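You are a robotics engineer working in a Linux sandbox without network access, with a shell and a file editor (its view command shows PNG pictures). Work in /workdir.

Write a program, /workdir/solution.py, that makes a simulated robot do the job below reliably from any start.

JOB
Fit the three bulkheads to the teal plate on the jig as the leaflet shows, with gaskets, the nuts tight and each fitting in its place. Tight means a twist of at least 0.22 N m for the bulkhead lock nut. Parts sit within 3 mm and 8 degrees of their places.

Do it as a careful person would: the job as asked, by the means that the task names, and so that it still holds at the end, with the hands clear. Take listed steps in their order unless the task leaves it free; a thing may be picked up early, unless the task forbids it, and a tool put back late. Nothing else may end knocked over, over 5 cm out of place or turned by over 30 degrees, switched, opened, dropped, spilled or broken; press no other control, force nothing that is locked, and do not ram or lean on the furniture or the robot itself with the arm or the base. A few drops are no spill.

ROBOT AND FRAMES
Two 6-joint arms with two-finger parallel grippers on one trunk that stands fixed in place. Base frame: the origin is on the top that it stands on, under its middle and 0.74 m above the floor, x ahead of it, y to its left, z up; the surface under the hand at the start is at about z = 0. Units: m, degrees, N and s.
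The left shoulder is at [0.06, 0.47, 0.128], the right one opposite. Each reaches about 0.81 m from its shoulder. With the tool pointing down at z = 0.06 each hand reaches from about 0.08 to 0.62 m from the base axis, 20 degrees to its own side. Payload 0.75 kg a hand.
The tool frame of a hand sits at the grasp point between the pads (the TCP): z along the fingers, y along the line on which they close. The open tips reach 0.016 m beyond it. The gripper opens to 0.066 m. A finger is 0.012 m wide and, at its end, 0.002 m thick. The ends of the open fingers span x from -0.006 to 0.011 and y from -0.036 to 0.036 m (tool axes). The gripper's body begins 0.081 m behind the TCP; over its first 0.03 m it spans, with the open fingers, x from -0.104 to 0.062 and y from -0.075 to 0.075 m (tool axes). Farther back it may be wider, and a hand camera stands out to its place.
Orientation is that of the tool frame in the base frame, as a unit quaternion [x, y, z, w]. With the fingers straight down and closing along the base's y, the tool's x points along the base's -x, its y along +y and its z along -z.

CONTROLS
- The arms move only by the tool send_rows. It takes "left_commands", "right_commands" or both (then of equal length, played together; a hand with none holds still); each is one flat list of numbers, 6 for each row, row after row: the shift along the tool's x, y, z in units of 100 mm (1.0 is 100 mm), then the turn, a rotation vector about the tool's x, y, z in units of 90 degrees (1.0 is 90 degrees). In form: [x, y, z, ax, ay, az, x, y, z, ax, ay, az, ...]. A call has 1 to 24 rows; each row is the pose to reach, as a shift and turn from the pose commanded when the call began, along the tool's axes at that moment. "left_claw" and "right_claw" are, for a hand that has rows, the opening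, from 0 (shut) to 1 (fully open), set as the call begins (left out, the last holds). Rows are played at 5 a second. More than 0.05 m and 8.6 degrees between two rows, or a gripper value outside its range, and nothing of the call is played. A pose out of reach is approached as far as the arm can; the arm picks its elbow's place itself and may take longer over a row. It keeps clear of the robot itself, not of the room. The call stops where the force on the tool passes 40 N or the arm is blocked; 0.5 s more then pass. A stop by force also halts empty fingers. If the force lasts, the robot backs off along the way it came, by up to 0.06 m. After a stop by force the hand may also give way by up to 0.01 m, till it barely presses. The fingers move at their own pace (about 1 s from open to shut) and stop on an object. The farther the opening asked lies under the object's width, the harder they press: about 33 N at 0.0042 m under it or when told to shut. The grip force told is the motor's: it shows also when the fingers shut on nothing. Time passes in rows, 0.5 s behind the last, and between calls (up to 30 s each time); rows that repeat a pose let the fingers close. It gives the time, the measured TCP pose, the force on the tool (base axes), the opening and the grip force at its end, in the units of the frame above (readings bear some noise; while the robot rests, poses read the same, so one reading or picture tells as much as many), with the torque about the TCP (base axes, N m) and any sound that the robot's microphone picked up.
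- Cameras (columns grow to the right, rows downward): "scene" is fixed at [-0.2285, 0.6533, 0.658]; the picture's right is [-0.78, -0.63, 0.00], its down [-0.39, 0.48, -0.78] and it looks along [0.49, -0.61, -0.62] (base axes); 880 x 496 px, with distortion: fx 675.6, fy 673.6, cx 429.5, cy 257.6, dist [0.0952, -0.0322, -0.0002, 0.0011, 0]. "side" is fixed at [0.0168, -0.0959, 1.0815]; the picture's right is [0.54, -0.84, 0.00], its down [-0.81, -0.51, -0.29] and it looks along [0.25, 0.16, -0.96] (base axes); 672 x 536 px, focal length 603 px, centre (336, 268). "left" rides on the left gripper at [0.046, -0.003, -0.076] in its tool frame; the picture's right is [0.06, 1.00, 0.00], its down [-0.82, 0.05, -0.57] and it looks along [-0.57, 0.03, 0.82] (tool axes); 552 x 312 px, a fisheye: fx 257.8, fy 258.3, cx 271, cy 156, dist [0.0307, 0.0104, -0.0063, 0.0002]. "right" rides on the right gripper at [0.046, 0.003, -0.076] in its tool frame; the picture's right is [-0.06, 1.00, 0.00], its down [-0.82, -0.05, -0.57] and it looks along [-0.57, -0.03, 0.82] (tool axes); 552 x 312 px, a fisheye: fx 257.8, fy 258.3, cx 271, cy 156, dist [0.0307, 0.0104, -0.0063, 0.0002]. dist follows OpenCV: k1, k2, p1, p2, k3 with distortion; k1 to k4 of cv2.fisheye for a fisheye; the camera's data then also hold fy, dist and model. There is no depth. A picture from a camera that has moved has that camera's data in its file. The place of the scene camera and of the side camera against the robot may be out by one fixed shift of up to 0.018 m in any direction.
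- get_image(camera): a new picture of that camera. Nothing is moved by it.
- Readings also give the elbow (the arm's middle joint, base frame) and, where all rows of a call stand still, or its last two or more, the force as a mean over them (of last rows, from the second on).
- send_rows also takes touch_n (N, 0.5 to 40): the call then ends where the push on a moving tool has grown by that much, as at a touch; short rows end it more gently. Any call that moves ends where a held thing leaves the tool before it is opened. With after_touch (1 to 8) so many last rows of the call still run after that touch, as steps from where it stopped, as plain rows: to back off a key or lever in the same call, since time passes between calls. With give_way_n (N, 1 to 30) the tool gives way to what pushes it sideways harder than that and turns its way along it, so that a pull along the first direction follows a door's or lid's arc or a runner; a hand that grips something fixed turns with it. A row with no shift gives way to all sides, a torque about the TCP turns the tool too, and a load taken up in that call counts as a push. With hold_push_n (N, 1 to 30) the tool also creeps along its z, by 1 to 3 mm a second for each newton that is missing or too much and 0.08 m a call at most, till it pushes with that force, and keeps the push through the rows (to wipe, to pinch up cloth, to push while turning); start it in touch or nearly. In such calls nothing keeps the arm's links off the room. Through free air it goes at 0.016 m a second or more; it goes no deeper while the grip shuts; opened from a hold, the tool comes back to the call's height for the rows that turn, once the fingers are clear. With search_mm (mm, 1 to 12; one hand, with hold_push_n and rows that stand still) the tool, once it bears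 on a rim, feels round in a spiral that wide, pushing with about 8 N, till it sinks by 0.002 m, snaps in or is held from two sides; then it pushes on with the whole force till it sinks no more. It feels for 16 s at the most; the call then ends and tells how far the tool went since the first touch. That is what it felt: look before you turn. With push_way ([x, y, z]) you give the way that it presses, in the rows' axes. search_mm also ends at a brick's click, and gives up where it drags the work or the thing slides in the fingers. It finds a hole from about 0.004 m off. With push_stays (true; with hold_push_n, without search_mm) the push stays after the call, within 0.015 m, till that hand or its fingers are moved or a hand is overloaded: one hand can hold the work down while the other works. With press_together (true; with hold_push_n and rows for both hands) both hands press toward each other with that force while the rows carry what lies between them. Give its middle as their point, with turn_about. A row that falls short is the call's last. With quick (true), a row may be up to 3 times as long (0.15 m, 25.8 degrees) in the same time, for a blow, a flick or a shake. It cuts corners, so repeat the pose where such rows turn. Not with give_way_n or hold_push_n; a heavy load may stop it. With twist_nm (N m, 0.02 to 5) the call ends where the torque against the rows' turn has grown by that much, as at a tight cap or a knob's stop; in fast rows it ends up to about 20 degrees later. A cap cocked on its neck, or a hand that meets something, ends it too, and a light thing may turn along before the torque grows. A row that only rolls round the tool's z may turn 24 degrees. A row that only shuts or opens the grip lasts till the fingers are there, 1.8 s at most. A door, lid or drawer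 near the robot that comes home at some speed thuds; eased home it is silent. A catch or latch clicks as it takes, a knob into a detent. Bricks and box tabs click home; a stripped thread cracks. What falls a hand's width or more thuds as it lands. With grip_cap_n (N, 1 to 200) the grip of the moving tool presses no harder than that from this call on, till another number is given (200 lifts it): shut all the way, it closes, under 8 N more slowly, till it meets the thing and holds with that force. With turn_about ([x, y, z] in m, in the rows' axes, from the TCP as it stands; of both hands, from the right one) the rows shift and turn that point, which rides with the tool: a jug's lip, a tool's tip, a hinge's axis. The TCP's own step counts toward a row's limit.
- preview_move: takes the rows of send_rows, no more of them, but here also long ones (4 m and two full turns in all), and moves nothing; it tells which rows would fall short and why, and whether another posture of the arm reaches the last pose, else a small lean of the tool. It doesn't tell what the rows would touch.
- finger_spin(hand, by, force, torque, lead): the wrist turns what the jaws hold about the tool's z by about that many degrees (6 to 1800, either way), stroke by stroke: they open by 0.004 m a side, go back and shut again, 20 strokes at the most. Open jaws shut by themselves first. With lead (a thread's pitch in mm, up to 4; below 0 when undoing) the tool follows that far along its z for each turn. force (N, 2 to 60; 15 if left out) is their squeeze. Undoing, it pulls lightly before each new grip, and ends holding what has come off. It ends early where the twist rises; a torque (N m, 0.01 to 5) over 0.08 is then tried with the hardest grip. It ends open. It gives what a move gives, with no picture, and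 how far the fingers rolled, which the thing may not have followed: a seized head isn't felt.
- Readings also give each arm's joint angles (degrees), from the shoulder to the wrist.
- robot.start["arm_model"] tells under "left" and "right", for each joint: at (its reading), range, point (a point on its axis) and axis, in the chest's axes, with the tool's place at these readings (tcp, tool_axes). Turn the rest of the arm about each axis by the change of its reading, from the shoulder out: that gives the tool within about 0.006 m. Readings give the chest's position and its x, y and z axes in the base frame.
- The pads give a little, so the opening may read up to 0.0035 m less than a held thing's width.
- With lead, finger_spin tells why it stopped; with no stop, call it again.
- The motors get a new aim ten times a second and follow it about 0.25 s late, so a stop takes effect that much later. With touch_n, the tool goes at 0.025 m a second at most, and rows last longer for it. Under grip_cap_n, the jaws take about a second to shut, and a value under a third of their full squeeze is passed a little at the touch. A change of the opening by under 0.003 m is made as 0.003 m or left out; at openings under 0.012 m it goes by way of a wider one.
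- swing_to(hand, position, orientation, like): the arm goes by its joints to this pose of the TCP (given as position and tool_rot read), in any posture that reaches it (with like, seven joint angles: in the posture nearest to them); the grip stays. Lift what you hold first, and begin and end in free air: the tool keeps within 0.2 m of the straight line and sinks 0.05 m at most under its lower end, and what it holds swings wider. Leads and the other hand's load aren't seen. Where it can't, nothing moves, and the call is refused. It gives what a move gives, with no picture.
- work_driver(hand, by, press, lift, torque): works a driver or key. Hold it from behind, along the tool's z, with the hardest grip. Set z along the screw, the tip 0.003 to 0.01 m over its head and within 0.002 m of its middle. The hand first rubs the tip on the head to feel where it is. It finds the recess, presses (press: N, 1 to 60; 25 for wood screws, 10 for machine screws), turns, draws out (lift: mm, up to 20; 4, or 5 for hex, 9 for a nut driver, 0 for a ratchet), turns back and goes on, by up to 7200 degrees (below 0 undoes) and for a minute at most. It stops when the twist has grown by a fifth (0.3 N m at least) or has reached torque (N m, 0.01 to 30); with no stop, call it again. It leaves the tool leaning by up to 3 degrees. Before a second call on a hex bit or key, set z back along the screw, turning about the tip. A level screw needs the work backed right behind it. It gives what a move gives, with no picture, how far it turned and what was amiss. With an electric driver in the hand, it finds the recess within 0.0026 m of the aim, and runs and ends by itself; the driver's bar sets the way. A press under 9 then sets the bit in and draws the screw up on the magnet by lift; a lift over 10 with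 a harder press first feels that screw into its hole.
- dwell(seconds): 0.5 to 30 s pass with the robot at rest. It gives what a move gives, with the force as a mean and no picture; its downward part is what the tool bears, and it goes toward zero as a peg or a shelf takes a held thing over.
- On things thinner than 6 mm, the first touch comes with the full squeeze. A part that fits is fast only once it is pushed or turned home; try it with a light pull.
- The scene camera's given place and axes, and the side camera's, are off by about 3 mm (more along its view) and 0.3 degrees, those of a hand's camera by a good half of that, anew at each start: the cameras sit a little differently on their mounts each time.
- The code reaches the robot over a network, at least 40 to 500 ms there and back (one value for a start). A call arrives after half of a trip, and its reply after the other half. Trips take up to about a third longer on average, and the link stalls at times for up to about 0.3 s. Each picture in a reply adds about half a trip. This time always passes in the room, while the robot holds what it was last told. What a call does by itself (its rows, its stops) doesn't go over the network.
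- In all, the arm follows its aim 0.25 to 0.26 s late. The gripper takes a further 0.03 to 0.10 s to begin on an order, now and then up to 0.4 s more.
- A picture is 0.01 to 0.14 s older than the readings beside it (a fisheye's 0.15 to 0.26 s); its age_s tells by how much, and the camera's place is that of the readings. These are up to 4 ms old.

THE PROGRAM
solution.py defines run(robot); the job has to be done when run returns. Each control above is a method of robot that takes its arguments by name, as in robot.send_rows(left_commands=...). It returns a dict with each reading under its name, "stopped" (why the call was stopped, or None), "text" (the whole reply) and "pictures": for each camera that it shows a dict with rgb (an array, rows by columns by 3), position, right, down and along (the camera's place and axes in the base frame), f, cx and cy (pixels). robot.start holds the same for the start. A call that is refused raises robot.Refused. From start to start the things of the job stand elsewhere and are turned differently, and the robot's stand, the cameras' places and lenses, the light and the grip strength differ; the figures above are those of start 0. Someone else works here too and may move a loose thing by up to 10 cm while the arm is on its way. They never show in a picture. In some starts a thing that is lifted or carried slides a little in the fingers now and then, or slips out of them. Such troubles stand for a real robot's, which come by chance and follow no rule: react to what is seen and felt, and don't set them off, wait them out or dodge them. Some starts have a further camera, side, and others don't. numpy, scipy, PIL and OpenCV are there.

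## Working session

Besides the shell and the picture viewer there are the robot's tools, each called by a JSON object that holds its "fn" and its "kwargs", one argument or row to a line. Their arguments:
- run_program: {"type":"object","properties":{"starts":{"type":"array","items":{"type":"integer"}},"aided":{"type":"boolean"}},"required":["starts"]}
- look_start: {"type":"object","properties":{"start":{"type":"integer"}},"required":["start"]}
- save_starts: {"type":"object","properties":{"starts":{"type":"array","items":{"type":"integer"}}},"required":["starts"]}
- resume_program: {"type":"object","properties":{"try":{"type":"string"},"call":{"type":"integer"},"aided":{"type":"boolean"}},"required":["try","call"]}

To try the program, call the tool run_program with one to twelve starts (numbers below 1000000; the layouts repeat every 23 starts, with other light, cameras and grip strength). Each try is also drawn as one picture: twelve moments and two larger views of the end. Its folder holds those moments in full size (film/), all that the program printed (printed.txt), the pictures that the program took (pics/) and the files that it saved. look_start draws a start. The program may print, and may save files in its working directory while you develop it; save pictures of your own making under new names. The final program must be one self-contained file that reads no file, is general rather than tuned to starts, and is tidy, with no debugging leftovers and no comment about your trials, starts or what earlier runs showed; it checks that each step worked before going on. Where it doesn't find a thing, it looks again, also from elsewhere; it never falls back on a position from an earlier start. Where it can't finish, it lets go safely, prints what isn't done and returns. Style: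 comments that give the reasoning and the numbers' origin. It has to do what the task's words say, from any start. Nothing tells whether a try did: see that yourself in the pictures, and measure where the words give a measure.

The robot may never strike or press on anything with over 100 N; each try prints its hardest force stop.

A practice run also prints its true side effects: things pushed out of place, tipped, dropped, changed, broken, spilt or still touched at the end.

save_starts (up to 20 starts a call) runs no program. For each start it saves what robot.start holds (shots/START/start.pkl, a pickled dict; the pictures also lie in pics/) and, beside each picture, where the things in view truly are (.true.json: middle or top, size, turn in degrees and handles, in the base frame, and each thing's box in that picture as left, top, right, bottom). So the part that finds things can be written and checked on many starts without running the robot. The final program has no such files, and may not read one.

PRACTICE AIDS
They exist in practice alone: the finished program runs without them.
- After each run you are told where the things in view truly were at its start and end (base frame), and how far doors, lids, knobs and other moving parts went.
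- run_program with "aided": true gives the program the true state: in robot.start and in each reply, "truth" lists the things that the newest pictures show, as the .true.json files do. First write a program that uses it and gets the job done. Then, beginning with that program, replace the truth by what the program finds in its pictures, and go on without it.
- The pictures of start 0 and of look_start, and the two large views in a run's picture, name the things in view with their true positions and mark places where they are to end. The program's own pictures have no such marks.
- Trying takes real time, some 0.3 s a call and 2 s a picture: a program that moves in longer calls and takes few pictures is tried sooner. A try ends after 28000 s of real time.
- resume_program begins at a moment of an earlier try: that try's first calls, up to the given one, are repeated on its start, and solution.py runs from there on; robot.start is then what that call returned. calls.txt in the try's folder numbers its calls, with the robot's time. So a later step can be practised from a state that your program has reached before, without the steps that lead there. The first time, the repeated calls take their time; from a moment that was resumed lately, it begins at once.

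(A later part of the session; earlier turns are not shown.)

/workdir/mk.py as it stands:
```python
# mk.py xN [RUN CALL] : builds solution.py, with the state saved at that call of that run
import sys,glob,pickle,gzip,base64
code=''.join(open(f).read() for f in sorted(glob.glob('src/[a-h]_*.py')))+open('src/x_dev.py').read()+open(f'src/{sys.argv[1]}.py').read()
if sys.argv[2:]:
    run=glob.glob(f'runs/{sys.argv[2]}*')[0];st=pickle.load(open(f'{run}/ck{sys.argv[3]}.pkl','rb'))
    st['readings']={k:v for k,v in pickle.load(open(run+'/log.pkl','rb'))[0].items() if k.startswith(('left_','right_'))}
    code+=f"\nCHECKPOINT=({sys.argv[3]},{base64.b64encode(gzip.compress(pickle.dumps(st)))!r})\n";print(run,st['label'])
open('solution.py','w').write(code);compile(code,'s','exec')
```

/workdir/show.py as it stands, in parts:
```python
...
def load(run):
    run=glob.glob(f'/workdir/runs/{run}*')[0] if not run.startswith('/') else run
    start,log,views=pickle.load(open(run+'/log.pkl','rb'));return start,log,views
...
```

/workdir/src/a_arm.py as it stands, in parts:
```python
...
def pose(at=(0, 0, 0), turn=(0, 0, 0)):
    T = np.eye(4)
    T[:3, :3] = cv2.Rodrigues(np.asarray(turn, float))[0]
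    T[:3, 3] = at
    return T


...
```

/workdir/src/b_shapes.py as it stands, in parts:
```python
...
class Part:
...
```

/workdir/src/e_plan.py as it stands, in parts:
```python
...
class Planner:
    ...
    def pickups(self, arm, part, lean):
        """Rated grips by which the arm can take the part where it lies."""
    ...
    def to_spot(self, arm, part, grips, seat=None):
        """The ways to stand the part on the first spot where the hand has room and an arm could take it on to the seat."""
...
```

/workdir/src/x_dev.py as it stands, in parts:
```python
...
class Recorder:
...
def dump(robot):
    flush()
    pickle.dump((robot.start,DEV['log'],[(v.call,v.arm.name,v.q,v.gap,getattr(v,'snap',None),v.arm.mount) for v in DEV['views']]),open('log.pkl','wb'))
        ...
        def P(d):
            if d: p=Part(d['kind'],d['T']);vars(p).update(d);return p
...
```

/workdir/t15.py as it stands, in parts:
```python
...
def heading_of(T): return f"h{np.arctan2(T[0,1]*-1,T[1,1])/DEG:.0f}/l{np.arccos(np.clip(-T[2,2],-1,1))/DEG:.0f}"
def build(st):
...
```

```bash
cd /workdir && cat src/e_plan.py src/x_dev.py src/x13.py t15.py n.py
```

```text
# ---------------------------------------------------------------- how to take and carry things

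# How a kind is held: the height of the fingertips over its underside and its width there (mm),
# the turns (degrees) that look the same in its seat, and how far the hand may lean there.
# Nuts are spun and fittings pushed along the fingers, so for them it may not lean.
Handling = namedtuple("Handling", "tips width symmetry leans")
HANDLING = dict(bulkhead=Handling(13, 27.7, 60, (0, 15, 30)), gasket=Handling(0.5, 7.5, 15, (0, 15, 30)),
                plate=Handling(0, 58, 180, (0, 15, 30, 40)), nut=Handling(6.5, 40, 15, (0,)),
                barb=Handling(50, 17.7, 15, (0,)), pipe=Handling(76, 28.5, 15, (0,)), valve=Handling(69, 29, 360, (0,)))
Plan = namedtuple("Plan", "rating arm grip goal seats")  # the tool in the part's frame, and the part at its goal
WALL = 18 * MM  # from a gasket's middle to the middle of its wall
ROOMY = 12 * MM  # more clearance than this is not worth having


def column(x, y, radius, top):
    """Points on the lid of an upright cylinder."""
    grid = np.mgrid[-radius:radius:0.008, -radius:radius:0.008].reshape(2, -1).T
    return np.insert(grid[norm(grid) < radius] + [x, y], 2, top, 1)


# The trunk's foot and pole, and the arms' feet and waists, as the pictures show them.
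ROBOT = np.vstack([column(0, 0, 0.057, 0.04), column(0, 0, 0.04, 0.1), column(-0.02, 0, 0.03, 0.15)]
                  + [column(0.06, y, radius, top) for y in (0.47, -0.47) for radius, top in ((0.1, 0.02), (0.06, 0.15))])


def hand_boxes(gap):
    """Boxes (tool frame; least and greatest x, |y| and z) round the fingers, rail, mount and camera."""
    pad = gap / 2 / MM
    fingers = [[[-1 - 0.34 * up, pad, -200], [10 + 0.21 * up, pad + 2 + 0.4 * up, 16 - low]]
               for low, up in ((0, 10), (10, 22), (22, 40), (40, 62))]
    return np.array(fingers + [[[-35, 0, -200], [35, 75, -48]], [[-104, 0, -200], [0, 32, -81]], [[0, 0, -200], [62, 24, -60]]]) * MM


def clearance(T, boxes, obstacles):
    """How near the boxes come to an obstacle with the tool at T."""
    near = apply(inverse(T), obstacles[norm(obstacles - apply(T, -0.05 * Z)) < 0.19])
    near[:, 1] = abs(near[:, 1])
    return min(norm(np.maximum(np.maximum(low - near, near - high), 0)).min(initial=1) for low, high in boxes)


def opening(kind):
    return min(OPEN, (HANDLING[kind].width + (11 if kind == "gasket" else 22)) * MM)


def grips(part, lean):
    """Tool poses in the part's frame that hold it with the fingers leaning so far from its axis."""
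    if part.kind == "plate":
        spins = (0, 180)
    elif part.kind == "valve":  # the fingers keep off the handle
        spins = [side + spin for side in (0, 180) for spin in (0, -15, 15, -30, 30)]
    else:
        spins = range(0, 360, 15)
    # A gasket goes oval between the fingers, so it is taken by its wall, with one finger inside.
    # A nut has to be on the axis that the wrist spins about.
    shifts, tips = dict(gasket=(WALL * Y, -WALL * Y), nut=(TIPS * X,)).get(part.kind, (0,)), HANDLING[part.kind].tips
    if not upright(part):  # the fingers cross its axis, nearer to its end, and have to get well past it
        shifts, tips = (6 * MM * Z,), min(tips + 8, part.height / MM - 6)
    return [pointing_down(tips * MM * Z, spin * DEG, lean * DEG) @ pose(shift - TIPS)
            for spin in spins for shift in shifts]


def turned(T, step):
    return [T @ pose(turn=turn * DEG * Z) for turn in range(0, 360, step)]


class Planner:
    """Chooses arms, grips, ways and places that keep the hand clear of everything."""

    def __init__(self, scene):
        self.scene, self.arms = scene, scene.arms
        self.ridge = 0.0  # heading of the ridge that the gaskets lie on

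    def obstacles(self, but=(), boards=True):
        parts = [part for part in [self.scene.jig] + self.scene.built + self.scene.loose if part and part not in but]
        return np.vstack([ROBOT, self.scene.leaflet] + [part.points() for part in parts] + ([self.scene.boards()] if boards and self.scene.jig else []))

    @staticmethod
    def rater(arm, kind, obstacles):
        """A function that rates tool poses: by their clearance, less a little for awkward postures."""
        boxes, known = hand_boxes(opening(kind)), {}
        body = np.array([[x, y, box_[1, 2]] for box_ in boxes[4:] for x in box_[:, 0] for y in (box_[1, 1], -box_[1, 1])])

        def rate(T):
            key = (T + 1e-7).round(4).tobytes()
            if key not in known:
                known[key] = -1
                if arm.reaches(T) and arm.reaches(raised(T, 0.045)) and apply(T, body)[:, 2].min() > 10 * MM:
                    q = arm.unchain(T)
                    room = min(clearance(T, boxes, obstacles), ROOMY)
                    awkward = (q[5] / (150 * DEG)) ** 2 + (q[3] / (60 * DEG)) ** 2 + (arm.wrist(q)[0] / 0.55) ** 6
                    known[key] = room / ROOMY - 0.1 * awkward if room > 2 * MM else -1
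            return known[key]
        return rate

    def pickups(self, arm, part, lean):
        """Rated grips by which the arm can take the part where it lies."""
        on_board = part.kind in LEVELS and part.T[2, 3] > 10 * MM and not part.perched
        if part.kind == "gasket" and on_board:
            part.T = pose(part.T[:3, 3], self.ridge * Z)
        rate, rated = self.rater(arm, part.kind, self.obstacles([part], not on_board and not part.perched)), []
        for grip in grips(part, lean):
            T = part.T @ grip
            across_ridge = part.kind != "gasket" or not on_board or abs(grip[1, 1]) > 0.999
            if abs(T[2, 1]) < np.sin(12 * DEG) and T[2, 2] < -np.cos(47 * DEG) and across_ridge and rate(T) > -1:
                rated.append((rate(T) - abs(lean) / 50, grip))
        return sorted(rated, key=lambda entry: -entry[0])

    def to_seat(self, arm, part, grips, seat):
        """The ways to set the part into its seat with these rated grips."""
        low = [self.scene.jig] + [other for other in self.scene.built if other.kind not in FITTINGS]
        rate, goals = self.rater(arm, part.kind, self.obstacles([part] + low, False)), turned(seat, HANDLING[part.kind].symmetry)
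        return [Plan(rating + rate(goal @ grip), arm, grip, goal, True) for rating, grip in grips for goal in goals
                if -grip[2, 2] > np.cos((max(HANDLING[part.kind].leans) + 14) * DEG) and rate(goal @ grip) > -1]

    def spots(self, part):
        """Bare places on the table, the roomy ones between the arms first."""
        seen, _, bare = self.scene.votes
        obstacles = self.obstacles([part])
        blocked = np.vstack([obstacles[obstacles[:, 2] < 0.1], TOP[(bare < 0.3 * seen) | (seen == 0)]])[:, :2]
        spots = np.mgrid[0.06:0.42:0.015, -0.42:0.43:0.015, 0:1].reshape(3, -1).T
        room = cKDTree(blocked).query(spots[:, :2])[0]
        if part.kind == "plate":  # it is put down across the robot, as it lay
            room = np.min([cKDTree(blocked).query(spots[:, :2] + [0, y])[0] for y in np.linspace(-0.1, 0.1, 7)], 0) - 5 * MM
        order = np.argsort(0.15 * abs(spots[:, 1]) - np.minimum(room, 0.06))
        return spots[order][room[order] > 33 * MM]

    def to_spot(self, arm, part, grips, seat=None):
        """The ways to stand the part on the first spot where the hand has room and an arm could take it on to the seat."""
        def serves(other, spot):
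            lean = max(HANDLING[part.kind].leans) * DEG / 2
            return all(other.reaches(pointing_down(at + 0.15 * Z, -other.side * 80 * DEG, lean)) for at in (spot, seat[:3, 3]))

        rate = self.rater(arm, part.kind, self.obstacles([part]))
        for spot in self.spots(part) if grips else ():
            if norm((spot - arm.shoulder)[:2]) < 0.75 and (seat is None or any(serves(other, spot) for other in self.arms)):
                goals = turned(pose(spot, 90 * DEG * Z), 180 if part.kind == "plate" else 30)
                plans = [Plan(rating + rate(goal @ grip), arm, grip, goal, False)
                         for rating, grip in grips[:6] for goal in goals if rate(goal @ grip) > 0.3]
                if plans:
                    return plans
        return []

    def for_loose(self, part, seat):
        """The best plan to take a part to its seat; else to hand it over or stand it up on the table; else None."""
        plans = [plan for arm in self.arms for lean in (HANDLING[part.kind].leans if upright(part) else ())
                 for plan in self.to_seat(arm, part, self.pickups(arm, part, lean), seat)]
        for onward in (seat, None):
            for lean in (0, 15, 30) if upright(part) else (45, 55, -45, 65, -55, 75):
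                plans = plans or [plan for arm in self.arms for plan in self.to_spot(arm, part, self.pickups(arm, part, lean), onward)]
        return max(plans, key=lambda plan: plan.rating, default=None)

    def for_held(self, arm, seat, to_seat=True):
        """The same for a part as it sits in the fingers."""
        part, grips = arm.held, [(0, inverse(arm.hold))]
        plans = to_seat and self.to_seat(arm, part, grips, seat) or self.to_spot(arm, part, grips, seat) or self.to_spot(arm, part, grips)
        return max(plans, key=lambda plan: plan.rating, default=None)

    def way(self, arm, T):
        """The lowest route to T that keeps the hand and its load clear, or else the clearest."""
        # A tall fitting that stands loose may have been moved by 0.1 m since it was last seen.
        tall = [column(*part.T[:2, 3], 0.1, part.height)[::3] for part in self.scene.loose if part.kind in FITTINGS and upright(part)]
        boxes, obstacles, rated = hand_boxes(OPEN), np.vstack([self.obstacles()] + tall), []
        if arm.held:
            load = apply(arm.hold, arm.held.cloud)
            boxes = np.r_[boxes, [[[load[:, 0].min(), 0, -0.2], [load[:, 0].max(), abs(load[:, 1]).max(), load[:, 2].max()]]]]
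        for height in np.arange(0.08, 0.32, 0.03):
            for reach in (0.6, 0.42, 0.33):
                route = arm.route(T, height, reach)
                room = min((clearance(arm.tool(q), boxes, obstacles) for q in route[1]), default=1)
                if room > 22 * MM:
                    return route
                rated.append((room, route))
        return max(rated, key=lambda entry: entry[0])[1]


# ================================================================ development hooks
import pickle, traceback, gzip
np.set_printoptions(precision=1, suppress=True, linewidth=200)
DEV = dict(log=[], views=[], job=None, quiet=True)
def heading_of(T): return f"h{np.arctan2(T[0,1]*-1,T[1,1])/DEG:.0f}/l{np.arccos(np.clip(-T[2,2],-1,1))/DEG:.0f}"
def fmt(a):
    if isinstance(a,(float,np.floating)): return f"{a:.2f}"
    if isinstance(a,(np.ndarray,list)):
        a=np.asarray(a,float); return '['+' '.join(f"{x:.3f}" if len(a)==3 and abs(a).max()<.7 and abs(a).max()>.05 and abs(a[2])<.2 else f"{x:.1f}" for x in a)+']'
    return str(a)
def note(*a):
    line=f"#{len(DEV['log'])+DEV.get('base',0)} p{len(DEV['views'])-1} "+' '.join(fmt(x) for x in a)
    open('notes.txt','a').write(line+'\n')
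    if not DEV['quiet']: print(line)
class Recorder:
    def __init__(s, robot): s.robot=robot; s.start=robot.start; s.Refused=robot.Refused
    def __getattr__(s, name):
        def call(**k):
            try: r=getattr(s.robot,name)(**k)
            except s.robot.Refused as e:
                DEV['log'].append((name,k,str(e))); raise
            DEV['log'].append((name,k,r))
            if r.get('stopped'): note('STOP',name,r['stopped'])
            return r
        return call
def flush():
    if DEV['views'] and not hasattr(DEV['views'][-1],'snap'):
        v=DEV['views'][-1]; v.snap=(v.T.copy(),[(p.kind,p.T.copy(),p.score) for p in DEV['job'].scene.everything()])
_photo=Scene.photo
def photo(self, arm):
    v=_photo(self,arm); v.call=len(DEV['log']); DEV['views'].append(v); return v
Scene.photo=photo
_play=Arm.play
def play(self,*a,**k): flush(); return _play(self,*a,**k)
Arm.play=play
def dump(robot):
    flush()
    pickle.dump((robot.start,DEV['log'],[(v.call,v.arm.name,v.q,v.gap,getattr(v,'snap',None),v.arm.mount) for v in DEV['views']]),open('log.pkl','wb'))
ARM_STATE=('errors','extra_lag','q','gap','aim','aim_known','mount','given_mount','hold','grip_gap')
def checkpoint(job,label):
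    P=lambda p:p and {k:v for k,v in vars(p).items() if k in('kind','T','score','distance','seat','perched')}
    S=job.scene
    st=dict(arms=[{**{k:getattr(a,k) for k in ARM_STATE},'held':P(a.held),'parked':a in job.parked} for a in job.arms],jig=P(S.jig),loose=[P(p) for p in S.loose],built=[P(p) for p in S.built],
            leaflet=S.leaflet,votes=S.votes.astype(np.uint8),doubt=S.doubt,ridge=job.planner.ridge,label=label,pictures={h:p for h,p in job.robot.start['pictures'].items() if h in('left','right')})
    pickle.dump(st,open(f'ck{len(DEV["log"])+DEV.get("base",0)}.pkl','wb'))
_fit_part=Job.fit_part
def fit_part(self,*a):
    checkpoint(self,a);note('==',*a);return _fit_part(self,*a)
Job.fit_part=fit_part
CHECKPOINT=None
def dev_run(robot, body):
    robot=Recorder(robot)
    if CHECKPOINT:
        import base64
        st=pickle.loads(gzip.decompress(base64.b64decode(CHECKPOINT[1])));DEV['base']=CHECKPOINT[0]
        robot.start={**st['readings'],**robot.start,'pictures':st['pictures']}
    DEV['job']=job=Job(robot);DEV['label']=None
    if CHECKPOINT:
        def P(d):
            if d: p=Part(d['kind'],d['T']);vars(p).update(d);return p
        for a,d in zip(job.arms,st['arms']):
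            for k in ARM_STATE: setattr(a,k,d.get(k,0))
            a.held=P(d['held'])
            if d['parked']: job.parked.add(a)
        S=job.scene;S.jig=P(st['jig']);S.loose=[P(d) for d in st['loose']];S.built=[P(d) for d in st['built']]
        S.jig.solids=S.jig.solids+[Solid('black',18,18.1,hexagon(46,x)) for x in STATIONS[:min(3,len(S.built))]]
        S.leaflet,S.votes,S.doubt,job.planner.ridge,DEV['label']=st['leaflet'],st['votes'].astype(float),st['doubt'],st['ridge'],st['label']
    try: body(job)
    except Exception: print(traceback.format_exc()[-500:]);open('notes.txt','a').write(traceback.format_exc())
    checkpoint(job,None);dump(robot)
def tr(view,name='gasket',full=False):
    r=DEV['log'][view.call-1][2];c=view.arm.tool()[:3,3]
    t=[t for t in r.get('truth',[]) if NAMES.get(t['name'])==name]
    t=min(t,key=lambda t:norm(np.array(t['centre'])-c)) if t else None
    return t and (str(t) if full else f"{name} {t['centre']} tilt {t.get('tilt')} yaw {t.get('turn',t.get('yaw'))}")
NAMES={'bulkhead plate':'plate','small bulkhead':'bulkhead','bulkhead gasket':'gasket','drain valve':'valve','overflow pipe':'pipe','return barb':'barb','bulkhead lock nut':'nut'}
def body(job):
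    try:
        if not job.scene.jig: job.look_for(COUNT)
        for kind,k in STEPS[len(job.scene.built):]:
            job.fit_part(kind,k);note('TRUE',tr(DEV['views'][-1],kind))
        print('ALL DONE')
    except Trouble as t: print('FAILED',t);note('FAILED',str(t))
    job.clear_off()
def run(robot): dev_run(robot,body)
# the planner alone, on the true layouts
from dev import *
exec(source())
def note(*a): pass
def heading_of(T): return f"h{np.arctan2(T[0,1]*-1,T[1,1])/DEG:.0f}/l{np.arccos(np.clip(-T[2,2],-1,1))/DEG:.0f}"
def build(st):
    s=pickle.load(open(f'shots/{st}/start.pkl','rb'));job=Job(types.SimpleNamespace(start=s));S=job.scene;S.votes[0]=1;S.votes[2]=1
    TT=truth(st)
    for k,c,t in TT:
        yaw=t['yaw']*DEG
        if k in COUNT:
            p=Part(k,pose([c[0],c[1],t['foot_top_z'][0]],(yaw-(90*DEG if k=='valve' else 0))*Z))
            if t['tilt']>20: p.T=pose(turn=yaw*Z)@pose(turn=TOPPLED[k][0][0]*DEG*Y)@pose(turn=TOPPLED[k][0][1]*DEG*Z);p.T=pose(c-p.centre())@p.T;p.T=raised(p.T,-p.points()[:,2].min())
            elif k=='valve': p.T=p.T@pose(-8*MM*X)
            p.score=.9;p.distance=.2;S.loose.append(p)
        elif k=='leaflet':
            up,ac=np.meshgrid(np.linspace(.035,.965,14),np.linspace(-.21,.21,28));S.leaflet=apply(pose(c*[1,1,0],(yaw+90*DEG)*Z),np.stack([.16*up-.0965,ac,.265*up],-1).reshape(-1,3))
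        else:
            l=abs(apply(inverse(pose(c,yaw*Z)),TOP));m=(l[:,0]<t['size'][0]/2)&(l[:,1]<t['size'][1]/2);S.votes[1,m]=1;S.votes[2,m]=0
            if k=='gboard': job.planner.ridge=yaw
    return job,TT
if __name__=='__main__':
  print(open('shots/1/pics/000_side.true.json').read()[:100]) if 0 else None
  JIG=pickle.load(open('jigs.pkl','rb'))
  for st in [int(a) for a in sys.argv[1:]] or range(23):
    job,TT=build(st);S=job.scene;P=job.planner;S.jig=Part('jig',pose([*JIG[st][:2],0],JIG[st][2]*Z));out=[];t0=time.time()
    for kind,k in STEPS:
        seat=pose([STATIONS[k]*MM,0,SEATED[kind]*MM],-90*DEG*Z*(kind=='valve'));parts=sorted([p for p in S.loose if p.kind==kind],key=lambda p:-p.T[1,3])
        if not parts: out.append(kind[:3]+'?');continue
        p=parts[0];w=kind[:3]
        for _ in range(4):
            plan=P.for_loose(p,S.jig.T@seat)
            if not plan: w+=' NONE';break
            lean=heading_of(plan.goal@plan.grip).split('l')[1];w+=plan.arm.name[0].upper()+(lean if lean!='0' else '');p.T=plan.goal
            if plan.seats: break
            w+=f'({p.T[0,3]*100:.0f},{p.T[1,3]*100:.0f})'
        else: w+=' LOOP'
        S.loose.remove(p);p.T=S.jig.T@seat;S.built.append(p);out.append(w)
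    print(st,f'{JIG[st][0]:.2f},{JIG[st][1]:.2f}',' '.join(out),round(time.time()-t0))
# n.py RUN [pattern] : notes, with runs of strokes, tighten and press folded
import sys,glob,re
for d in sorted(glob.glob(f'/workdir/runs/{sys.argv[1]}*')):
    out=[];last=None
    for l in open(d+'/notes.txt'):
        l=l.rstrip();w=l.split(' ')
        k=w[2] if len(w)>2 and l[0]=='#' else None
        if k=='STOP' and 'torque grew' in l: out[-1]+=' (T)';continue
        if k in('stroke','tighten','press'):
            v={'stroke':lambda:f'{float(w[3]):.0f}:{w[4]}','tighten':lambda:w[3],'press':lambda:f'{w[3]}:{w[6]}'}[k]()
            if last==k: out[-1]+=' '+v
            else: out.append(f'{w[0]} {w[1]} {k} {v}')
        elif k=='calibrated' and '-v' not in sys.argv: continue
        else: out.append(l)
        last=k
    print(d);print('\n'.join(o[:170] for o in out if len(sys.argv)<3 or sys.argv[2]=='-v' or re.search(sys.argv[2],o)))
```

```bash
cd /workdir && cat src/f_job.py
```

```text
# ---------------------------------------------------------------- the job

# Heights (mm) over the table of each kind's underside: where it first meets its seat, and where it ends.
ENTRY = dict(bulkhead=24, gasket=50, plate=50, nut=50, barb=53, pipe=53, valve=53)
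SEATED = dict(bulkhead=18, gasket=26, plate=30, nut=38, barb=32, pipe=32, valve=32)
THREAD, STROKE = 2 * MM, 170 * DEG  # the nut's advance in a turn, and the wrist's turn in one go
NUT_RISE = 6.2 * MM  # a nut drops onto the stub to so high over the plate
TIGHT = 0.36  # N m as read: the 0.22 asked, 0.05 of the joint's friction, and a margin. The pads roll off at 0.7.
# The leaflet's steps; stations count from the left, and the jig's x points to the right.
STEPS = ([("bulkhead", k) for k in range(3)] + [("gasket", k) for k in range(3)] + [("plate", 1)]
         + [("nut", k) for k in range(3)] + [("barb", 2), ("pipe", 1), ("valve", 0)])


def heading(T):
    return np.arctan2(-T[0, 1], T[1, 1])


class Job:
    def __init__(self, robot):
        self.robot = robot
        self.arms = [Arm(robot, "left"), Arm(robot, "right")]
        self.scene = Scene(robot, self.arms)
        self.planner = Planner(self.scene)
        self.parked, self.vantages = set(), {}
        self.misses = 0  # how often the part in the hand has missed its seat

    # -- getting about

    def move(self, arm, T, **options):
        """To T on a clear way, with the other arm out of it."""
        for other in self.arms:
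            if other is not arm:
                self.park(other)
        self.parked.discard(arm)
        arm.travel(self.planner.way(arm, T), **options)

    def park(self, arm):
        if arm not in self.parked:
            arm.travel(self.planner.way(arm, pointing_down([0.3, 0.5 * arm.side, 0.25], 0)))
            self.parked.add(arm)

    def let_go(self, arm, part):
        """Opens a little and draws the fingers back till they are past the part."""
        arm.held = None
        arm.set_gap(min(arm.gap + 12 * MM, OPEN), 3)
        arm.go(arm.tool() @ pose(-(part.height - HANDLING[part.kind].tips * MM + 12 * MM) * Z), 0.01)

    # -- looking round

    def vantage_points(self, arm):
        """Poses 0.26 m up, the spots of the table that the arm serves, and which pose shows which."""
        if arm not in self.vantages:
            spots = np.mgrid[-0.05:0.52:0.02, -0.02:0.66:0.02, 0:1].reshape(3, -1).T * [1, arm.side, 1]
            spots = spots[in_reach_zone(spots) & (norm((spots - arm.shoulder)[:, :2]) < 0.6)]
            corners = spots[:, None] + np.array([[25, 25, 0], [-25, -25, 0], [-25, 25, 0], [25, -25, 0], [15, 15, 95], [-15, -15, 95]]) * MM
            poses, shown = [], []
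            for x, y, turn in np.mgrid[0.02:0.36:0.08, 0.08:0.6:0.08, -150:91:30].reshape(3, -1).T:
                T = pointing_down([x, y * arm.side, 0.26], turn * arm.side * DEG)
                if arm.reaches(T) and min(np.hypot(x, y), np.hypot(x - 0.06, y - 0.47)) > 0.19 and abs(arm.unchain(T)[5]) < 130 * DEG:
                    arm.sight.T = T @ arm.mount
                    seen = arm.sight.shows(arm.sight.project(corners.reshape(-1, 3))).reshape(len(spots), -1).all(1)
                    poses.append(T)
                    shown.append(seen & (norm(spots - arm.sight.eye) < 0.45))
            self.vantages[arm] = poses, spots, np.array(shown), np.zeros(len(poses))
        return self.vantages[arm]

    def sweep(self, arm, count, near=None):
        """Pictures that together show the arm's side of the table, or the part of it near a point.

        Poses that were used before count less, so that a second sweep looks from elsewhere."""
        poses, spots, shown, used = self.vantage_points(arm)
        wanted = np.ones(len(spots)) if near is None else np.exp(-(norm((spots - near)[:, :2]) / 0.1) ** 2)
        chosen, views = [], []
        for _ in range(count):
            best = np.argmax(shown @ wanted / (1 + used))
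            used[best] += 1
            wanted[shown[best]] *= 0.2
            chosen.append(poses[best])
        while chosen:
            T = chosen.pop(int(np.argmin([abs(arm.angles(T) - arm.q).max() for T in chosen])))
            self.move(arm, T, gap=OPEN)
            views.append(self.scene.photo(arm))
        return views

    def take_in(self, views):
        scene = self.scene
        for view in views:
            if not scene.jig:
                scene.find_jig(view)
        if not scene.jig:
            return
        for view in views:
            scene.place(view)
            scene.calibrate(view)
        for view in views:
            scene.place(view)
            scene.vote(view)
        if not len(scene.leaflet):
            scene.leaflet = find_leaflet(views)[1]
        scene.notice(views)
        note("seen", str(scene.missing()), len(scene.loose))
        on_ridge = np.array([part.T[:2, 3] for part in scene.loose if part.kind == "gasket" and part.T[2, 3] > 10 * MM and not part.perched])
        if len(on_ridge) > 1:
            along = np.linalg.svd(on_ridge - on_ridge.mean(0))[2][0]
            self.planner.ridge = np.arctan2(along[1], along[0])

    def look_for(self, kinds, near=None):
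        """Looks ever wider, and from ever other places, until none of these kinds is missing."""
        for count in ((2, 3) if near is not None else ()) + (9, 9, 9):
            if set(kinds) & set(self.scene.missing()):
                arms = self.arms if count == 9 else [min(self.arms, key=lambda arm: norm(arm.shoulder - near))]
                self.take_in([view for arm in arms for view in self.sweep(arm, count, None if count == 9 else near)])

    def look_closely(self, arm, part):
        """Learns the part's place exactly, or raises Lost if it is no longer about where it was."""
        scene, view = self.scene, self.scene.photo(arm)
        scene.loose.remove(part)
        found = scene.recognise(view, part)
        note("closely", *[(f.kind, round(f.score, 2)) for f in found], *[(f.T - part.T)[:3, 3] * 1e3 for f in found])
        if not found or found[0].kind != part.kind or found[0].score < 0.7 * part.fair:
            scene.notice([view])
            raise Lost(part)
        part.T = found[0].T
        scene.learn(view, [part])
        scene.loose.append(part.seen_in(view))

    def look_aslant(self, arm, part, turn_from=None):
        """A picture of a part on the jig from 35 degrees off its axis, which shows its height and tilt."""
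        rate = self.planner.rater(arm, "plate", self.planner.obstacles())
        poses = [pointing_down(part.centre(), turn * DEG) @ pose([0.05, 0, -0.065 - part.height / 4]) for turn in range(0, 360, 30)]
        poses += [raised(T, 0.04) for T in poses]
        other_side = [0 if turn_from is None else min(norm(twist_between(turn_from, T)[3:]), 1.5) / 2 for T in poses]
        ratings = [rate(T) - norm(twist_between(arm.tool(), T)[3:]) / 10 - 2 * T[2, 3] for T in poses]
        self.move(arm, poses[np.argmax(np.add(ratings, other_side))], gap=OPEN)
        view = self.scene.photo(arm)
        self.scene.calibrate(view)
        return view

    # -- taking and putting down

    def pick(self, arm, part, grip):
        """Comes down in two stages with a look before each, shuts, and checks what it has got."""
        scene, handling = self.scene, HANDLING[part.kind]
        back = (part.height - handling.tips * MM if upright(part) else 25 * MM) + 12 * MM
        self.move(arm, part.T @ grip @ pose(-(back + 0.035) * Z), gap=OPEN)
        self.look_closely(arm, part)
        arm.go(part.T @ grip @ pose(-back * Z), 0.012)
        self.look_closely(arm, part)
        arm.settle(part.T @ grip @ pose(-back * Z), TIPS, 1 * MM, 2.5 * MM)
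        if part.kind == "gasket":  # the inner finger has to be in place before it comes down
            arm.set_gap(opening(part.kind), 2)
        arm.go(part.T @ grip, 0.012, gap=opening(part.kind))
        arm.settle(part.T @ grip, TIPS, 1 * MM, (0.6 if part.kind == "gasket" else 1.2) * MM)
        arm.set_gap(0, 5, grip_cap_n=200)
        note("gripped", part.kind, arm.gap * 1e3, arm.reply[arm.name + "_finger_force"], (inverse(part.T @ grip) @ arm.tool())[:3, 3] * 1e3)
        scene.loose.remove(part)
        if not -4 * MM < arm.gap - handling.width * MM < 2 * MM:  # the pads give by up to 3.5 mm
            arm.set_gap(max(opening(part.kind), min(arm.gap + 10 * MM, OPEN)), 3)
            arm.go(arm.tool() @ pose(-back * Z), 0.01)
            raise Lost(part)
        arm.held, arm.hold, arm.grip_gap, self.misses = part, inverse(arm.tool()) @ part.T, arm.gap, 0
        arm.hold[1, 3] -= apply(arm.hold @ grip, TIPS)[1]  # the pads have centred it
        arm.go(raised(arm.tool(), 0.03), 0.01)  # far enough to clear a peg
        scene.in_hand(scene.photo(arm), True)

    def set_down(self, arm, goal):
        part = arm.held
        self.move(arm, raised(goal, 0.025) @ inverse(arm.hold))
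        self.scene.in_hand(self.scene.photo(arm))
        arm.go(raised(goal, 5 * MM) @ inverse(arm.hold), 0.01)
        left = arm.press(raised(goal, -5 * MM) @ inverse(arm.hold), 0)
        note("set down", left * 1e3 - 5)
        part.T, part.perched, part.score = goal, False, 1.0
        self.scene.loose.append(part)
        self.let_go(arm, part)

    # -- assembling

    def axis(self, kind, seat):
        """The seat in the base frame, centred on the stubs as they stand within their play."""
        goal, stubs = self.scene.jig.T @ seat, [part.T[:2, 3] for part in self.scene.built if part.kind == "bulkhead"]
        if kind == "plate":
            goal[:2, 3] = np.mean(stubs, 0)
        elif kind != "bulkhead":
            goal[:2, 3] = min(stubs, key=lambda stub: norm(stub - goal[:2, 3]))
        return goal

    def over(self, arm, seat, height):
        """The tool pose that has the held part's underside so high (mm) over the table, in line with its seat.

        After a miss it tries a millimetre to one side, then to another."""
        goal = self.axis(arm.held.kind, seat)
        goal[2, 3] = height * MM
        aside = apply(pose(turn=self.misses * 120 * DEG * Z), X) * (self.misses > 1) * MM
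        return pose(aside) @ goal @ inverse(arm.hold)

    def line_up(self, arm, seat):
        """Brings the held part to 4 mm over where it enters, by pictures that show both it and the jig."""
        scene, part = self.scene, arm.held
        high = self.over(arm, seat, ENTRY[part.kind] + 25)
        if part.kind == "plate":  # it would hide the jig, so the first look is from beside it
            beside = [pose(side * scene.jig.T[:3, 1]) @ high for side in (0.06, -0.06)]
            self.move(arm, max(beside, key=arm.reaches))
            scene.calibrate(scene.photo(arm))
            arm.go(self.over(arm, seat, ENTRY[part.kind] + 25), 0.02)
        elif norm(twist_between(arm.tool(), high)[:2]) < 0.01:
            arm.go(high, 0.01)
        else:
            self.move(arm, high)
        for look in range(5):
            view = scene.photo(arm)
            was = arm.tool()
            scene.calibrate(view)
            note("calibrated", (arm.tool() - was)[:3, 3] * 1e3)
            if look == 0:  # lower down, the edges of the seat get mixed up with the part's own
                scene.in_hand(view)
            T = self.over(arm, seat, ENTRY[part.kind] + 4)
            off = twist_between(arm.tool() @ arm.hold, T @ arm.hold)
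            note("line up", view.score, part.score, off / np.repeat([MM, DEG], 3))
            if look and norm(off[:2]) < 0.6 * MM and abs(off[5]) < 0.6 * DEG:
                return
            if look == 0:
                arm.go(T, 0.01)
            arm.settle(T, arm.hold[:3, 3], 0.45 * MM)

    def insert(self, arm, seat):
        """Lowers the held part into its seat and tells by the depth whether it went in."""
        kind = arm.held.kind
        if kind == "gasket":  # as low as the inner finger can go, which is to the top of the stub
            T = self.over(arm, seat, ENTRY[kind])
            T = raised(T, 50.5 * MM - apply(T, TIPS)[2])
            arm.go(T, 0.004)
            arm.settle(T, arm.hold[:3, 3], 0.5 * MM, 0.6 * MM)
            return True
        T = self.over(arm, seat, SEATED[kind])
        # Lightly at first, since a part that has missed would only be pushed askew in the fingers.
        left = arm.press(T, 0 if kind == "nut" else 5 + 5 * self.misses)
        note("inserted", left * 1e3)
        if left > dict(bulkhead=2.5, plate=3).get(kind, 10.5) * MM:
            return False
        if kind in FITTINGS:  # a firm push takes it home
            note("firmly", arm.press(raised(T, -3 * MM), 20) * 1e3 - 3)
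        return True

    def push_gasket(self, arm, part, centre_it):
        """The gasket clings to the stub; a fingertip on either side slides it down."""
        def tips_at(height, turn=0):
            T = pointing_down(np.r_[part.T[:2, 3], height * MM], facing + turn, lean)
            return T @ pose(-TIPS - 2 * MM * X)  # the lowest bit of the slanted fingertips

        facing, lean = heading(arm.tool()), np.arccos(min(-arm.tool()[2, 2], 1))
        arm.go(raised(arm.tool(), max(58 * MM - apply(arm.tool(), TIPS)[2], 0)), 0.01)
        for turn in (np.sign(arm.q[5]) * arm.side * 80 * DEG, 0) if centre_it else ():
            if arm.reaches(tips_at(60, turn)):
                arm.go(tips_at(60, turn), 0.01, gap=62 * MM)
                arm.go(tips_at(45, turn), 0.005)
                arm.settle(tips_at(45, turn), TIPS)
                arm.set_gap(42 * MM, 4)
                arm.go(tips_at(60, turn), 0.005, gap=62 * MM)
        arm.go(tips_at(58), 0.01, gap=35 * MM)
        arm.settle(tips_at(58), TIPS, 0.8 * MM)
        left = arm.press(tips_at(30.8), 25)
        note("pushed", left * 1e3)
        arm.go(tips_at(65), 0.01)

    def screw(self, arm, part):
        """Runs the nut down from where it rests on the thread, stroke by stroke, and tightens it."""
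        turned, free, start_rise = 0, True, np.clip(part.T[2, 3] - SEATED["nut"] * MM, 0, NUT_RISE)
        for _ in range(14):
            arm.roll(max(arm.side * arm.q[5] - STROKE / 2, -STROKE), 22 * DEG, 50 * MM)
            rise = max(start_rise - turned / (2 * np.pi) * THREAD, 0)
            height = (SEATED["nut"] + HANDLING["nut"].tips) * MM + TIPS[2] + rise
            arm.settle(pointing_down(np.r_[part.T[:2, 3], height], heading(arm.tool())), 0 * Z, 1 * MM, 1 * MM)
            if not free and self.tighten(arm):
                arm.set_gap(52 * MM, 3)
                return arm.go(raised(arm.tool(), 0.025), 0.01)
            # A light grip slips at about 0.25 N m, so meeting the plate at speed does no harm.
            start = arm.q[5]
            free = arm.roll(STROKE, (20 if rise > 1.3 * THREAD else 10) * DEG, 0, grip_cap_n=10, twist_nm=0.13)
            free, turned = free and arm.twist() < 0.16, turned + abs(arm.q[5] - start)
            note("stroke", turned / DEG, arm.twist(), arm.gap * 1e3, (arm.tool() - part.T)[:2, 3] * 1e3)
        self.let_go(arm, part)
        raise Lost(part)

    @staticmethod
    def tighten(arm):
        """With the hardest grip, in steps that let the twist be read. Tells whether it is tight."""
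        arm.roll(0, 1, 0, grip_cap_n=200)
        for _ in range(14):
            arm.roll((2 if arm.twist() < 0.2 else 1) * DEG, 1 * DEG)
            note("tighten", arm.twist(), arm.gap * 1e3)
            if arm.twist() > TIGHT:
                return True
        return False

    def inspect(self, arm, part, seat):
        """Books the part as built if a picture shows it in its seat, else as loose where it is."""
        scene, first = self.scene, None
        part.T = scene.jig.T @ seat
        if part.kind == "bulkhead":  # no light gets into the gap round it
            scene.jig.solids = scene.jig.solids + [Solid("black", 18, 18.1, hexagon(46, seat[0, 3] / MM))]
        for _ in range(2):
            scene.loose.append(part)  # so that the hand keeps clear of it
            try:
                view = self.look_aslant(arm, part, first)
            finally:
                scene.loose.remove(part)
            found, first = scene.at_seat(view, part.kind, seat), arm.tool()
            off = twist_between(scene.jig.T @ seat, found.T)
            note("placed", part.kind, found.score, off / np.repeat([MM, DEG], 3))
            if found.score > 0.3 and norm(off[:3]) < 3 * MM and norm(off[3:]) < 5 * DEG:
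                part.seat, part.T = seat, scene.jig.T @ seat
                scene.built.append(part)
                return True
        if part.kind == "bulkhead":
            scene.jig.solids = scene.jig.solids[:-1]
        if found.score < 0.4:
            raise Lost(part)
        scene.loose.append(found)
        return False

    def finish(self, arm, part, seat):
        """Takes up a gasket or nut that is on its stub but not down."""
        T = self.axis(part.kind, seat)
        T[2, 3] = part.T[2, 3]
        self.move(arm, pointing_down(T[:3, 3] + 0.06 * Z, -arm.side * 80 * DEG, 0 if part.kind == "nut" else self.lean_for(arm, T)), gap=OPEN)
        self.scene.calibrate(self.scene.photo(arm))
        self.scene.loose.remove(part)
        part.T = raised(self.axis(part.kind, seat), T[2, 3] - SEATED[part.kind] * MM)
        if part.kind == "nut":
            self.screw(arm, part)
        else:
            self.push_gasket(arm, part, T[2, 3] > 44 * MM)
        return self.inspect(arm, part, seat)

    @staticmethod
    def lean_for(arm, T):
        return 0

    def advance(self, kind, seat):
        """One attempt from whatever state things are in. Tells whether the part is now fitted."""
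        scene, planner = self.scene, self.planner
        arm = next((arm for arm in self.arms if arm.held), None)
        if arm is None:
            if not any(part.kind == kind for part in scene.loose):
                self.look_for([kind])
            # Any surplus ones are mistakes, most likely the worst seen. Left parts serve left stations.
            needed = COUNT[kind] - sum(part.kind == kind for part in scene.built)
            parts = sorted((part for part in scene.loose if part.kind == kind), key=Part.worth, reverse=True)[:needed]
            goal = scene.jig.T @ seat
            for part in parts if kind in ("gasket", "nut") else ():
                if norm((part.T - goal)[:2, 3]) < (8 if kind == "gasket" else 3) * MM and upright(part):
                    return self.finish(min(self.arms, key=lambda arm: norm(arm.shoulder - goal[:3, 3])), part, seat)
            for part in sorted(parts, key=lambda part: (not part.perched, -part.T[1, 3])):
                plan = planner.for_loose(part, goal)
                if plan:
                    break
            else:
                scene.loose = [part for part in scene.loose if part not in parts]
                raise Trouble(f"found no {kind} that can be taken")
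            arm = plan.arm
            note("take", kind, arm.name, plan.seats, plan.rating, part.T[:3, 3], heading_of(part.T @ plan.grip), plan.goal[:3, 3], heading_of(plan.goal @ plan.grip))
            self.pick(arm, part, plan.grip)
        part, plan = arm.held, planner.for_held(arm, scene.jig.T @ seat, self.misses < 4)
        if not plan:
            raise Trouble(f"found no place for the {kind}")
        if not plan.seats:
            self.set_down(arm, plan.goal)
            return False
        seat = inverse(scene.jig.T) @ plan.goal
        self.line_up(arm, seat)
        if not self.insert(arm, seat):
            self.misses += 1
            return False
        part.T = self.axis(kind, seat)
        if kind == "nut":
            arm.held, part.T = None, raised(part.T, NUT_RISE)
            self.screw(arm, part)
        elif kind == "gasket":
            arm.held = None
            arm.set_gap(opening(kind), 3)
            self.push_gasket(arm, part, False)
        else:
            self.let_go(arm, part)
        return self.inspect(arm, part, seat)

    def fit_part(self, kind, station):
        seat = pose([STATIONS[station] * MM, 0, SEATED[kind] * MM], -90 * DEG * Z * (kind == "valve"))  # handle to the robot
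        lost = None
        for _ in range(16):
            try:
                if lost:
                    lost, near = None, lost.centre()
                    self.look_for([kind], near)
                if self.advance(kind, seat):
                    return
            except Lost as trouble:
                lost = trouble.part
                note("LOST", lost.kind, lost.centre())
            except (Trouble, self.robot.Refused) as trouble:
                note("TROUBLE", str(trouble))
        raise Trouble(f"the {kind} could not be fitted")

    def clear_off(self):
        """Puts down what is still held and takes both hands away."""
        for arm in sorted(self.arms, key=lambda arm: arm in self.parked):
            for _ in range(3):
                try:
                    plan = arm.held and self.planner.for_held(arm, None, False)
                    if plan:
                        self.set_down(arm, plan.goal)
                    self.park(arm)
                    break
                except (Trouble, self.robot.Refused) as trouble:
                    print("While clearing off:", trouble)


def run(robot):
    job = Job(robot)
    try:
        job.look_for(COUNT)
        if not job.scene.jig:
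            raise Trouble("the jig is not to be seen")
        for kind, station in STEPS[len(job.scene.built):]:
            job.fit_part(kind, station)
    except (Trouble, robot.Refused) as trouble:
        print(f"Stopped: {trouble}. Not done:", ", ".join(f"{kind} at station {station + 1}" for kind, station in STEPS[len(job.scene.built):]))
    job.clear_off()
```

```bash
cd /workdir && python - <<'E'
import pickle,numpy as np
J={1:(.160,0),2:(.203,-.002),3:(.21,-.001),7:(.212,-.153),9:(.211,.053),12:(.209,-.152),15:(.2,-.053),17:(.215,.052)}
pickle.dump({k:(*v,-np.pi/2) for k,v in J.items()},open('jigs.pkl','wb'))
E
cat dev.py | head -40; python t15.py 1 2 3 7 9 12 15 17; python mk.py x13; ls runs | tail -5; nproc
```

```text
import pickle,types,time,glob,sys,numpy as np,cv2
from mont import mont
from lay import things
np.set_printoptions(precision=2,suppress=True,linewidth=180)
NAMES={'bulkhead plate':'plate','small bulkhead':'bulkhead','bulkhead gasket':'gasket','drain valve':'valve','overflow pipe':'pipe','return barb':'barb','bulkhead lock nut':'nut','bulkhead leaflet':'leaflet','gasket board':'gboard','fitting board':'fboard','plate rest':'rest'}
def truth(s):
    T={(t['name'],tuple(np.round(t['centre'],2))):t for t in things(s%23)+(things(s%23+23) if s%23+23<40 else [])}
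    return [(NAMES[t['name']],np.array(t['centre']),t) for t in T.values() if t['name'] in NAMES]
def source(): return ''.join(open(f).read() for f in sorted(glob.glob('/workdir/src/[a-h]_*.py')))
def bgr(view): return np.clip(255*view.light**(1/2.2),0,255).astype(np.uint8)[...,::-1].copy()
def draw(view,parts,others=None,scale=1,text=True):
    im=cv2.resize(bgr(view),None,fx=scale,fy=scale,interpolation=cv2.INTER_CUBIC)
    for p in parts:
        e=view.outline(p,parts if others is None else others)
        for u in e['pixel']: cv2.circle(im,tuple((((u+.5)*scale-.5)*16).astype(int)),10,(0,255,0),-1,cv2.LINE_AA,4)
        if len(e) and text: cv2.putText(im,f'{p.kind[:3]}{p.score:.2f}',tuple((e['pixel'].mean(0)*scale+[8,0]).astype(int)),0,.4,(255,0,255),1)
    return im
1 0.16,0.00 bulL bulL bulL gasL gasL gasR plaL nutR nutR nutR barR pipR valR(34,0)L 2
2 0.20,-0.00 bulL bulL bulL15 gasL gasR gasR plaL nutR(10,0)L nutR nutR barL(10,0)R pipR valR(10,0)L 2
3 0.21,-0.00 bulL bulL bulR gasL gasR gasR plaL nutR(10,-4)L nutR nutR barR pipR valR(10,-4)L 2
7 0.21,-0.15 bulL bulR15 bulR gasR gasR gasR plaR30 nutR nutR nutR barR pipR valR 2
9 0.21,0.05 bulL bulL bulL gasL gasL gasR plaL nutR(10,-4)L nutR nutR barR pipR val NONE 2
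12 0.21,-0.15 bulL bulR bulR gasR gasR gasR plaR30 nutR nutR nutR barR pipR valR 2
15 0.20,-0.05 bulL bulL bulL15 gasL gasR gasR plaL nutR nutR nutR barR15(40,-4)R pip NONE valR 2
17 0.21,0.05 bulL bulL bulL gasL gasL gasR plaL nutR(10,-4)L nutR nutR barL pipR valR(10,-4)L 2
021_start1
022_start1
023_start1
024_start1
025_start1
2
```

```bash
cd /workdir && cat > t16.py <<'E'
from t15 import *
JIG=pickle.load(open('jigs.pkl','rb'))
for st,kind in ((9,'valve'),(15,'pipe')):
    job,TT=build(st);S=job.scene;P=job.planner;S.jig=Part('jig',pose([*JIG[st][:2],0],JIG[st][2]*Z))
    for k,c,t in TT: print(k,c,t['yaw'],t['tilt'],t['size'])
    p=[p for p in S.loose if p.kind==kind][0]
    S.loose=[p]
    print(p.T)
    for arm in job.arms:
      for lean in (30,45,55,-45,65,-55,75,90):
        g=P.pickups(arm,p,lean)
        print(arm.name,lean,len(g),[heading_of(p.T@x[1]) for x in g],len(P.to_spot(arm,p,g)))
E
python t16.py
```

```text
gasket [0.31 0.08 0.02] -89.0 0 [0.044, 0.044, 0.004]
gasket [0.31 0.01 0.02] -89.0 0 [0.044, 0.044, 0.004]
gasket [ 0.31 -0.06  0.02] -89.0 0 [0.044, 0.044, 0.004]
leaflet [0.59 0.09 0.13] -87.0 0 [0.42, 0.193, 0.265]
nut [ 0.38 -0.17  0.01] -66.0 0 [0.046, 0.046, 0.015]
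nut [ 0.11 -0.22  0.01] 27.0 0 [0.046, 0.046, 0.015]
nut [ 0.35 -0.37  0.01] -24.0 0 [0.046, 0.046, 0.015]
plate [0.25 0.4  0.02] -80.0 0 [0.25, 0.058, 0.008]
valve [ 0.15 -0.29  0.03] -89.0 90 [0.036, 0.052, 0.088]
fboard [ 0.27 -0.23  0.01] -89.0 0 [0.2, 0.06, 0.028]
gboard [0.31 0.01 0.01] -89.0 0 [0.2, 0.06, 0.017]
pipe [ 0.25 -0.22  0.06] -163.0 0 [0.029, 0.029, 0.095]
barb [ 0.41 -0.04  0.04] -170.0 0 [0.03, 0.03, 0.073]
bulkhead [0.06 0.3  0.02] 163.0 0 [0.044, 0.051, 0.032]
bulkhead [0.32 0.22 0.02] -129.0 0 [0.044, 0.051, 0.032]
bulkhead [0.02 0.13 0.02] 147.0 0 [0.044, 0.051, 0.032]
rest [0.25 0.4  0.01] -80.0 0 [0.22, 0.04, 0.02]
[[ 0.92  0.39  0.02  0.14]
 [ 0.02  0.01 -1.   -0.25]
 [-0.39  0.92  0.    0.02]
 [ 0.    0.    0.    1.  ]]
left 30 0 [] 0
left 45 0 [] 0
left 55 0 [] 0
left -45 0 [] 0
left 65 0 [] 0
left -55 0 [] 0
left 75 0 [] 0
left 90 0 [] 0
right 30 0 [] 0
right 45 0 [] 0
right 55 0 [] 0
right -45 0 [] 0
right 65 0 [] 0
right -55 0 [] 0
right 75 0 [] 0
right 90 0 [] 0
gasket [0.31 0.05 0.02] -93.0 0 [0.044, 0.044, 0.004]
gasket [ 0.31 -0.02  0.02] -93.0 0 [0.044, 0.044, 0.004]
gasket [ 0.3  -0.09  0.02] -93.0 0 [0.044, 0.044, 0.004]
nut [ 0.41 -0.17  0.01] 82.0 0 [0.046, 0.046, 0.015]
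nut [ 0.16 -0.35  0.01] -109.0 0 [0.046, 0.046, 0.015]
nut [ 0.45 -0.44  0.01] -61.0 0 [0.046, 0.046, 0.015]
plate [0.26 0.25 0.02] -89.0 0 [0.25, 0.058, 0.008]
valve [ 0.13 -0.18  0.04] -103.0 0 [0.036, 0.052, 0.088]
fboard [ 0.3  -0.29  0.01] -103.0 0 [0.2, 0.06, 0.028]
gboard [ 0.31 -0.02  0.01] -93.0 0 [0.2, 0.06, 0.017]
pipe [ 0.38 -0.27  0.01] -114.0 88 [0.029, 0.029, 0.095]
rest [0.26 0.25 0.01] -89.0 0 [0.22, 0.04, 0.02]
barb [0.42 0.02 0.04] 41.0 0 [0.03, 0.03, 0.073]
bulkhead [0.11 0.23 0.02] -90.0 0 [0.044, 0.051, 0.032]
bulkhead [0.48 0.18 0.02] 123.0 0 [0.044, 0.051, 0.032]
bulkhead [0.13 0.12 0.02] -174.0 0 [0.044, 0.051, 0.032]
[[-0.02  0.91 -0.41  0.4 ]
 [-0.05 -0.41 -0.91 -0.23]
 [-1.    0.    0.06  0.01]
 [ 0.    0.    0.    1.  ]]
left 30 0 [] 0
left 45 0 [] 0
left 55 0 [] 0
left -45 0 [] 0
left 65 0 [] 0
left -55 0 [] 0
left 75 0 [] 0
left 90 0 [] 0
right 30 0 [] 0
right 45 0 [] 0
right 55 0 [] 0
right -45 0 [] 0
right 65 0 [] 0
right -55 0 [] 0
right 75 0 [] 0
right 90 1 ['h-114/l3'] 1
```

{"fn": "look_start", "kwargs": {
  "start": 9
}}

```text
t: 0.0
left_position: [0.2892, 0.2058, 0.2978]
left_tool_rot: [0.001, 1.0, 0.003, -0.003]
left_contact_force: [0.4, 0.4, -0.2]
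left_torque: [0.03, 0.0, -0.01]
left_finger_gap: 0.066
left_finger_force: 0.1
left_joint angles: [49.1, 0.0, 0.0, 76.6, 0.0, 103.9, 49.0]
left_elbow: [0.0989, 0.4251, 0.4279]
right_position: [0.3529, -0.0371, 0.2171]
right_tool_rot: [0.0, 1.0, -0.004, -0.002]
right_contact_force: [0.6, 0.4, -0.7]
right_torque: [-0.01, 0.04, 0.02]
right_finger_gap: 0.066
right_finger_force: 0.1
right_joint angles: [55.9, 41.2, 0.0, 28.8, 0.0, 110.4, 55.8]
right_elbow: [0.1958, -0.2689, 0.3139]
chest position: [-0.0, 0.0001, 0.1279]
chest axes: [[1.0, -0.0002, 0.0], [0.0002, 1.0, 0.0], [0.0, 0.0, 1.0]]
pictures: runs/026_start9/pics/000_scene.png, runs/026_start9/pics/000_right.png, runs/026_start9/pics/000_left.png, runs/026_start9/pics/000_side.png
```

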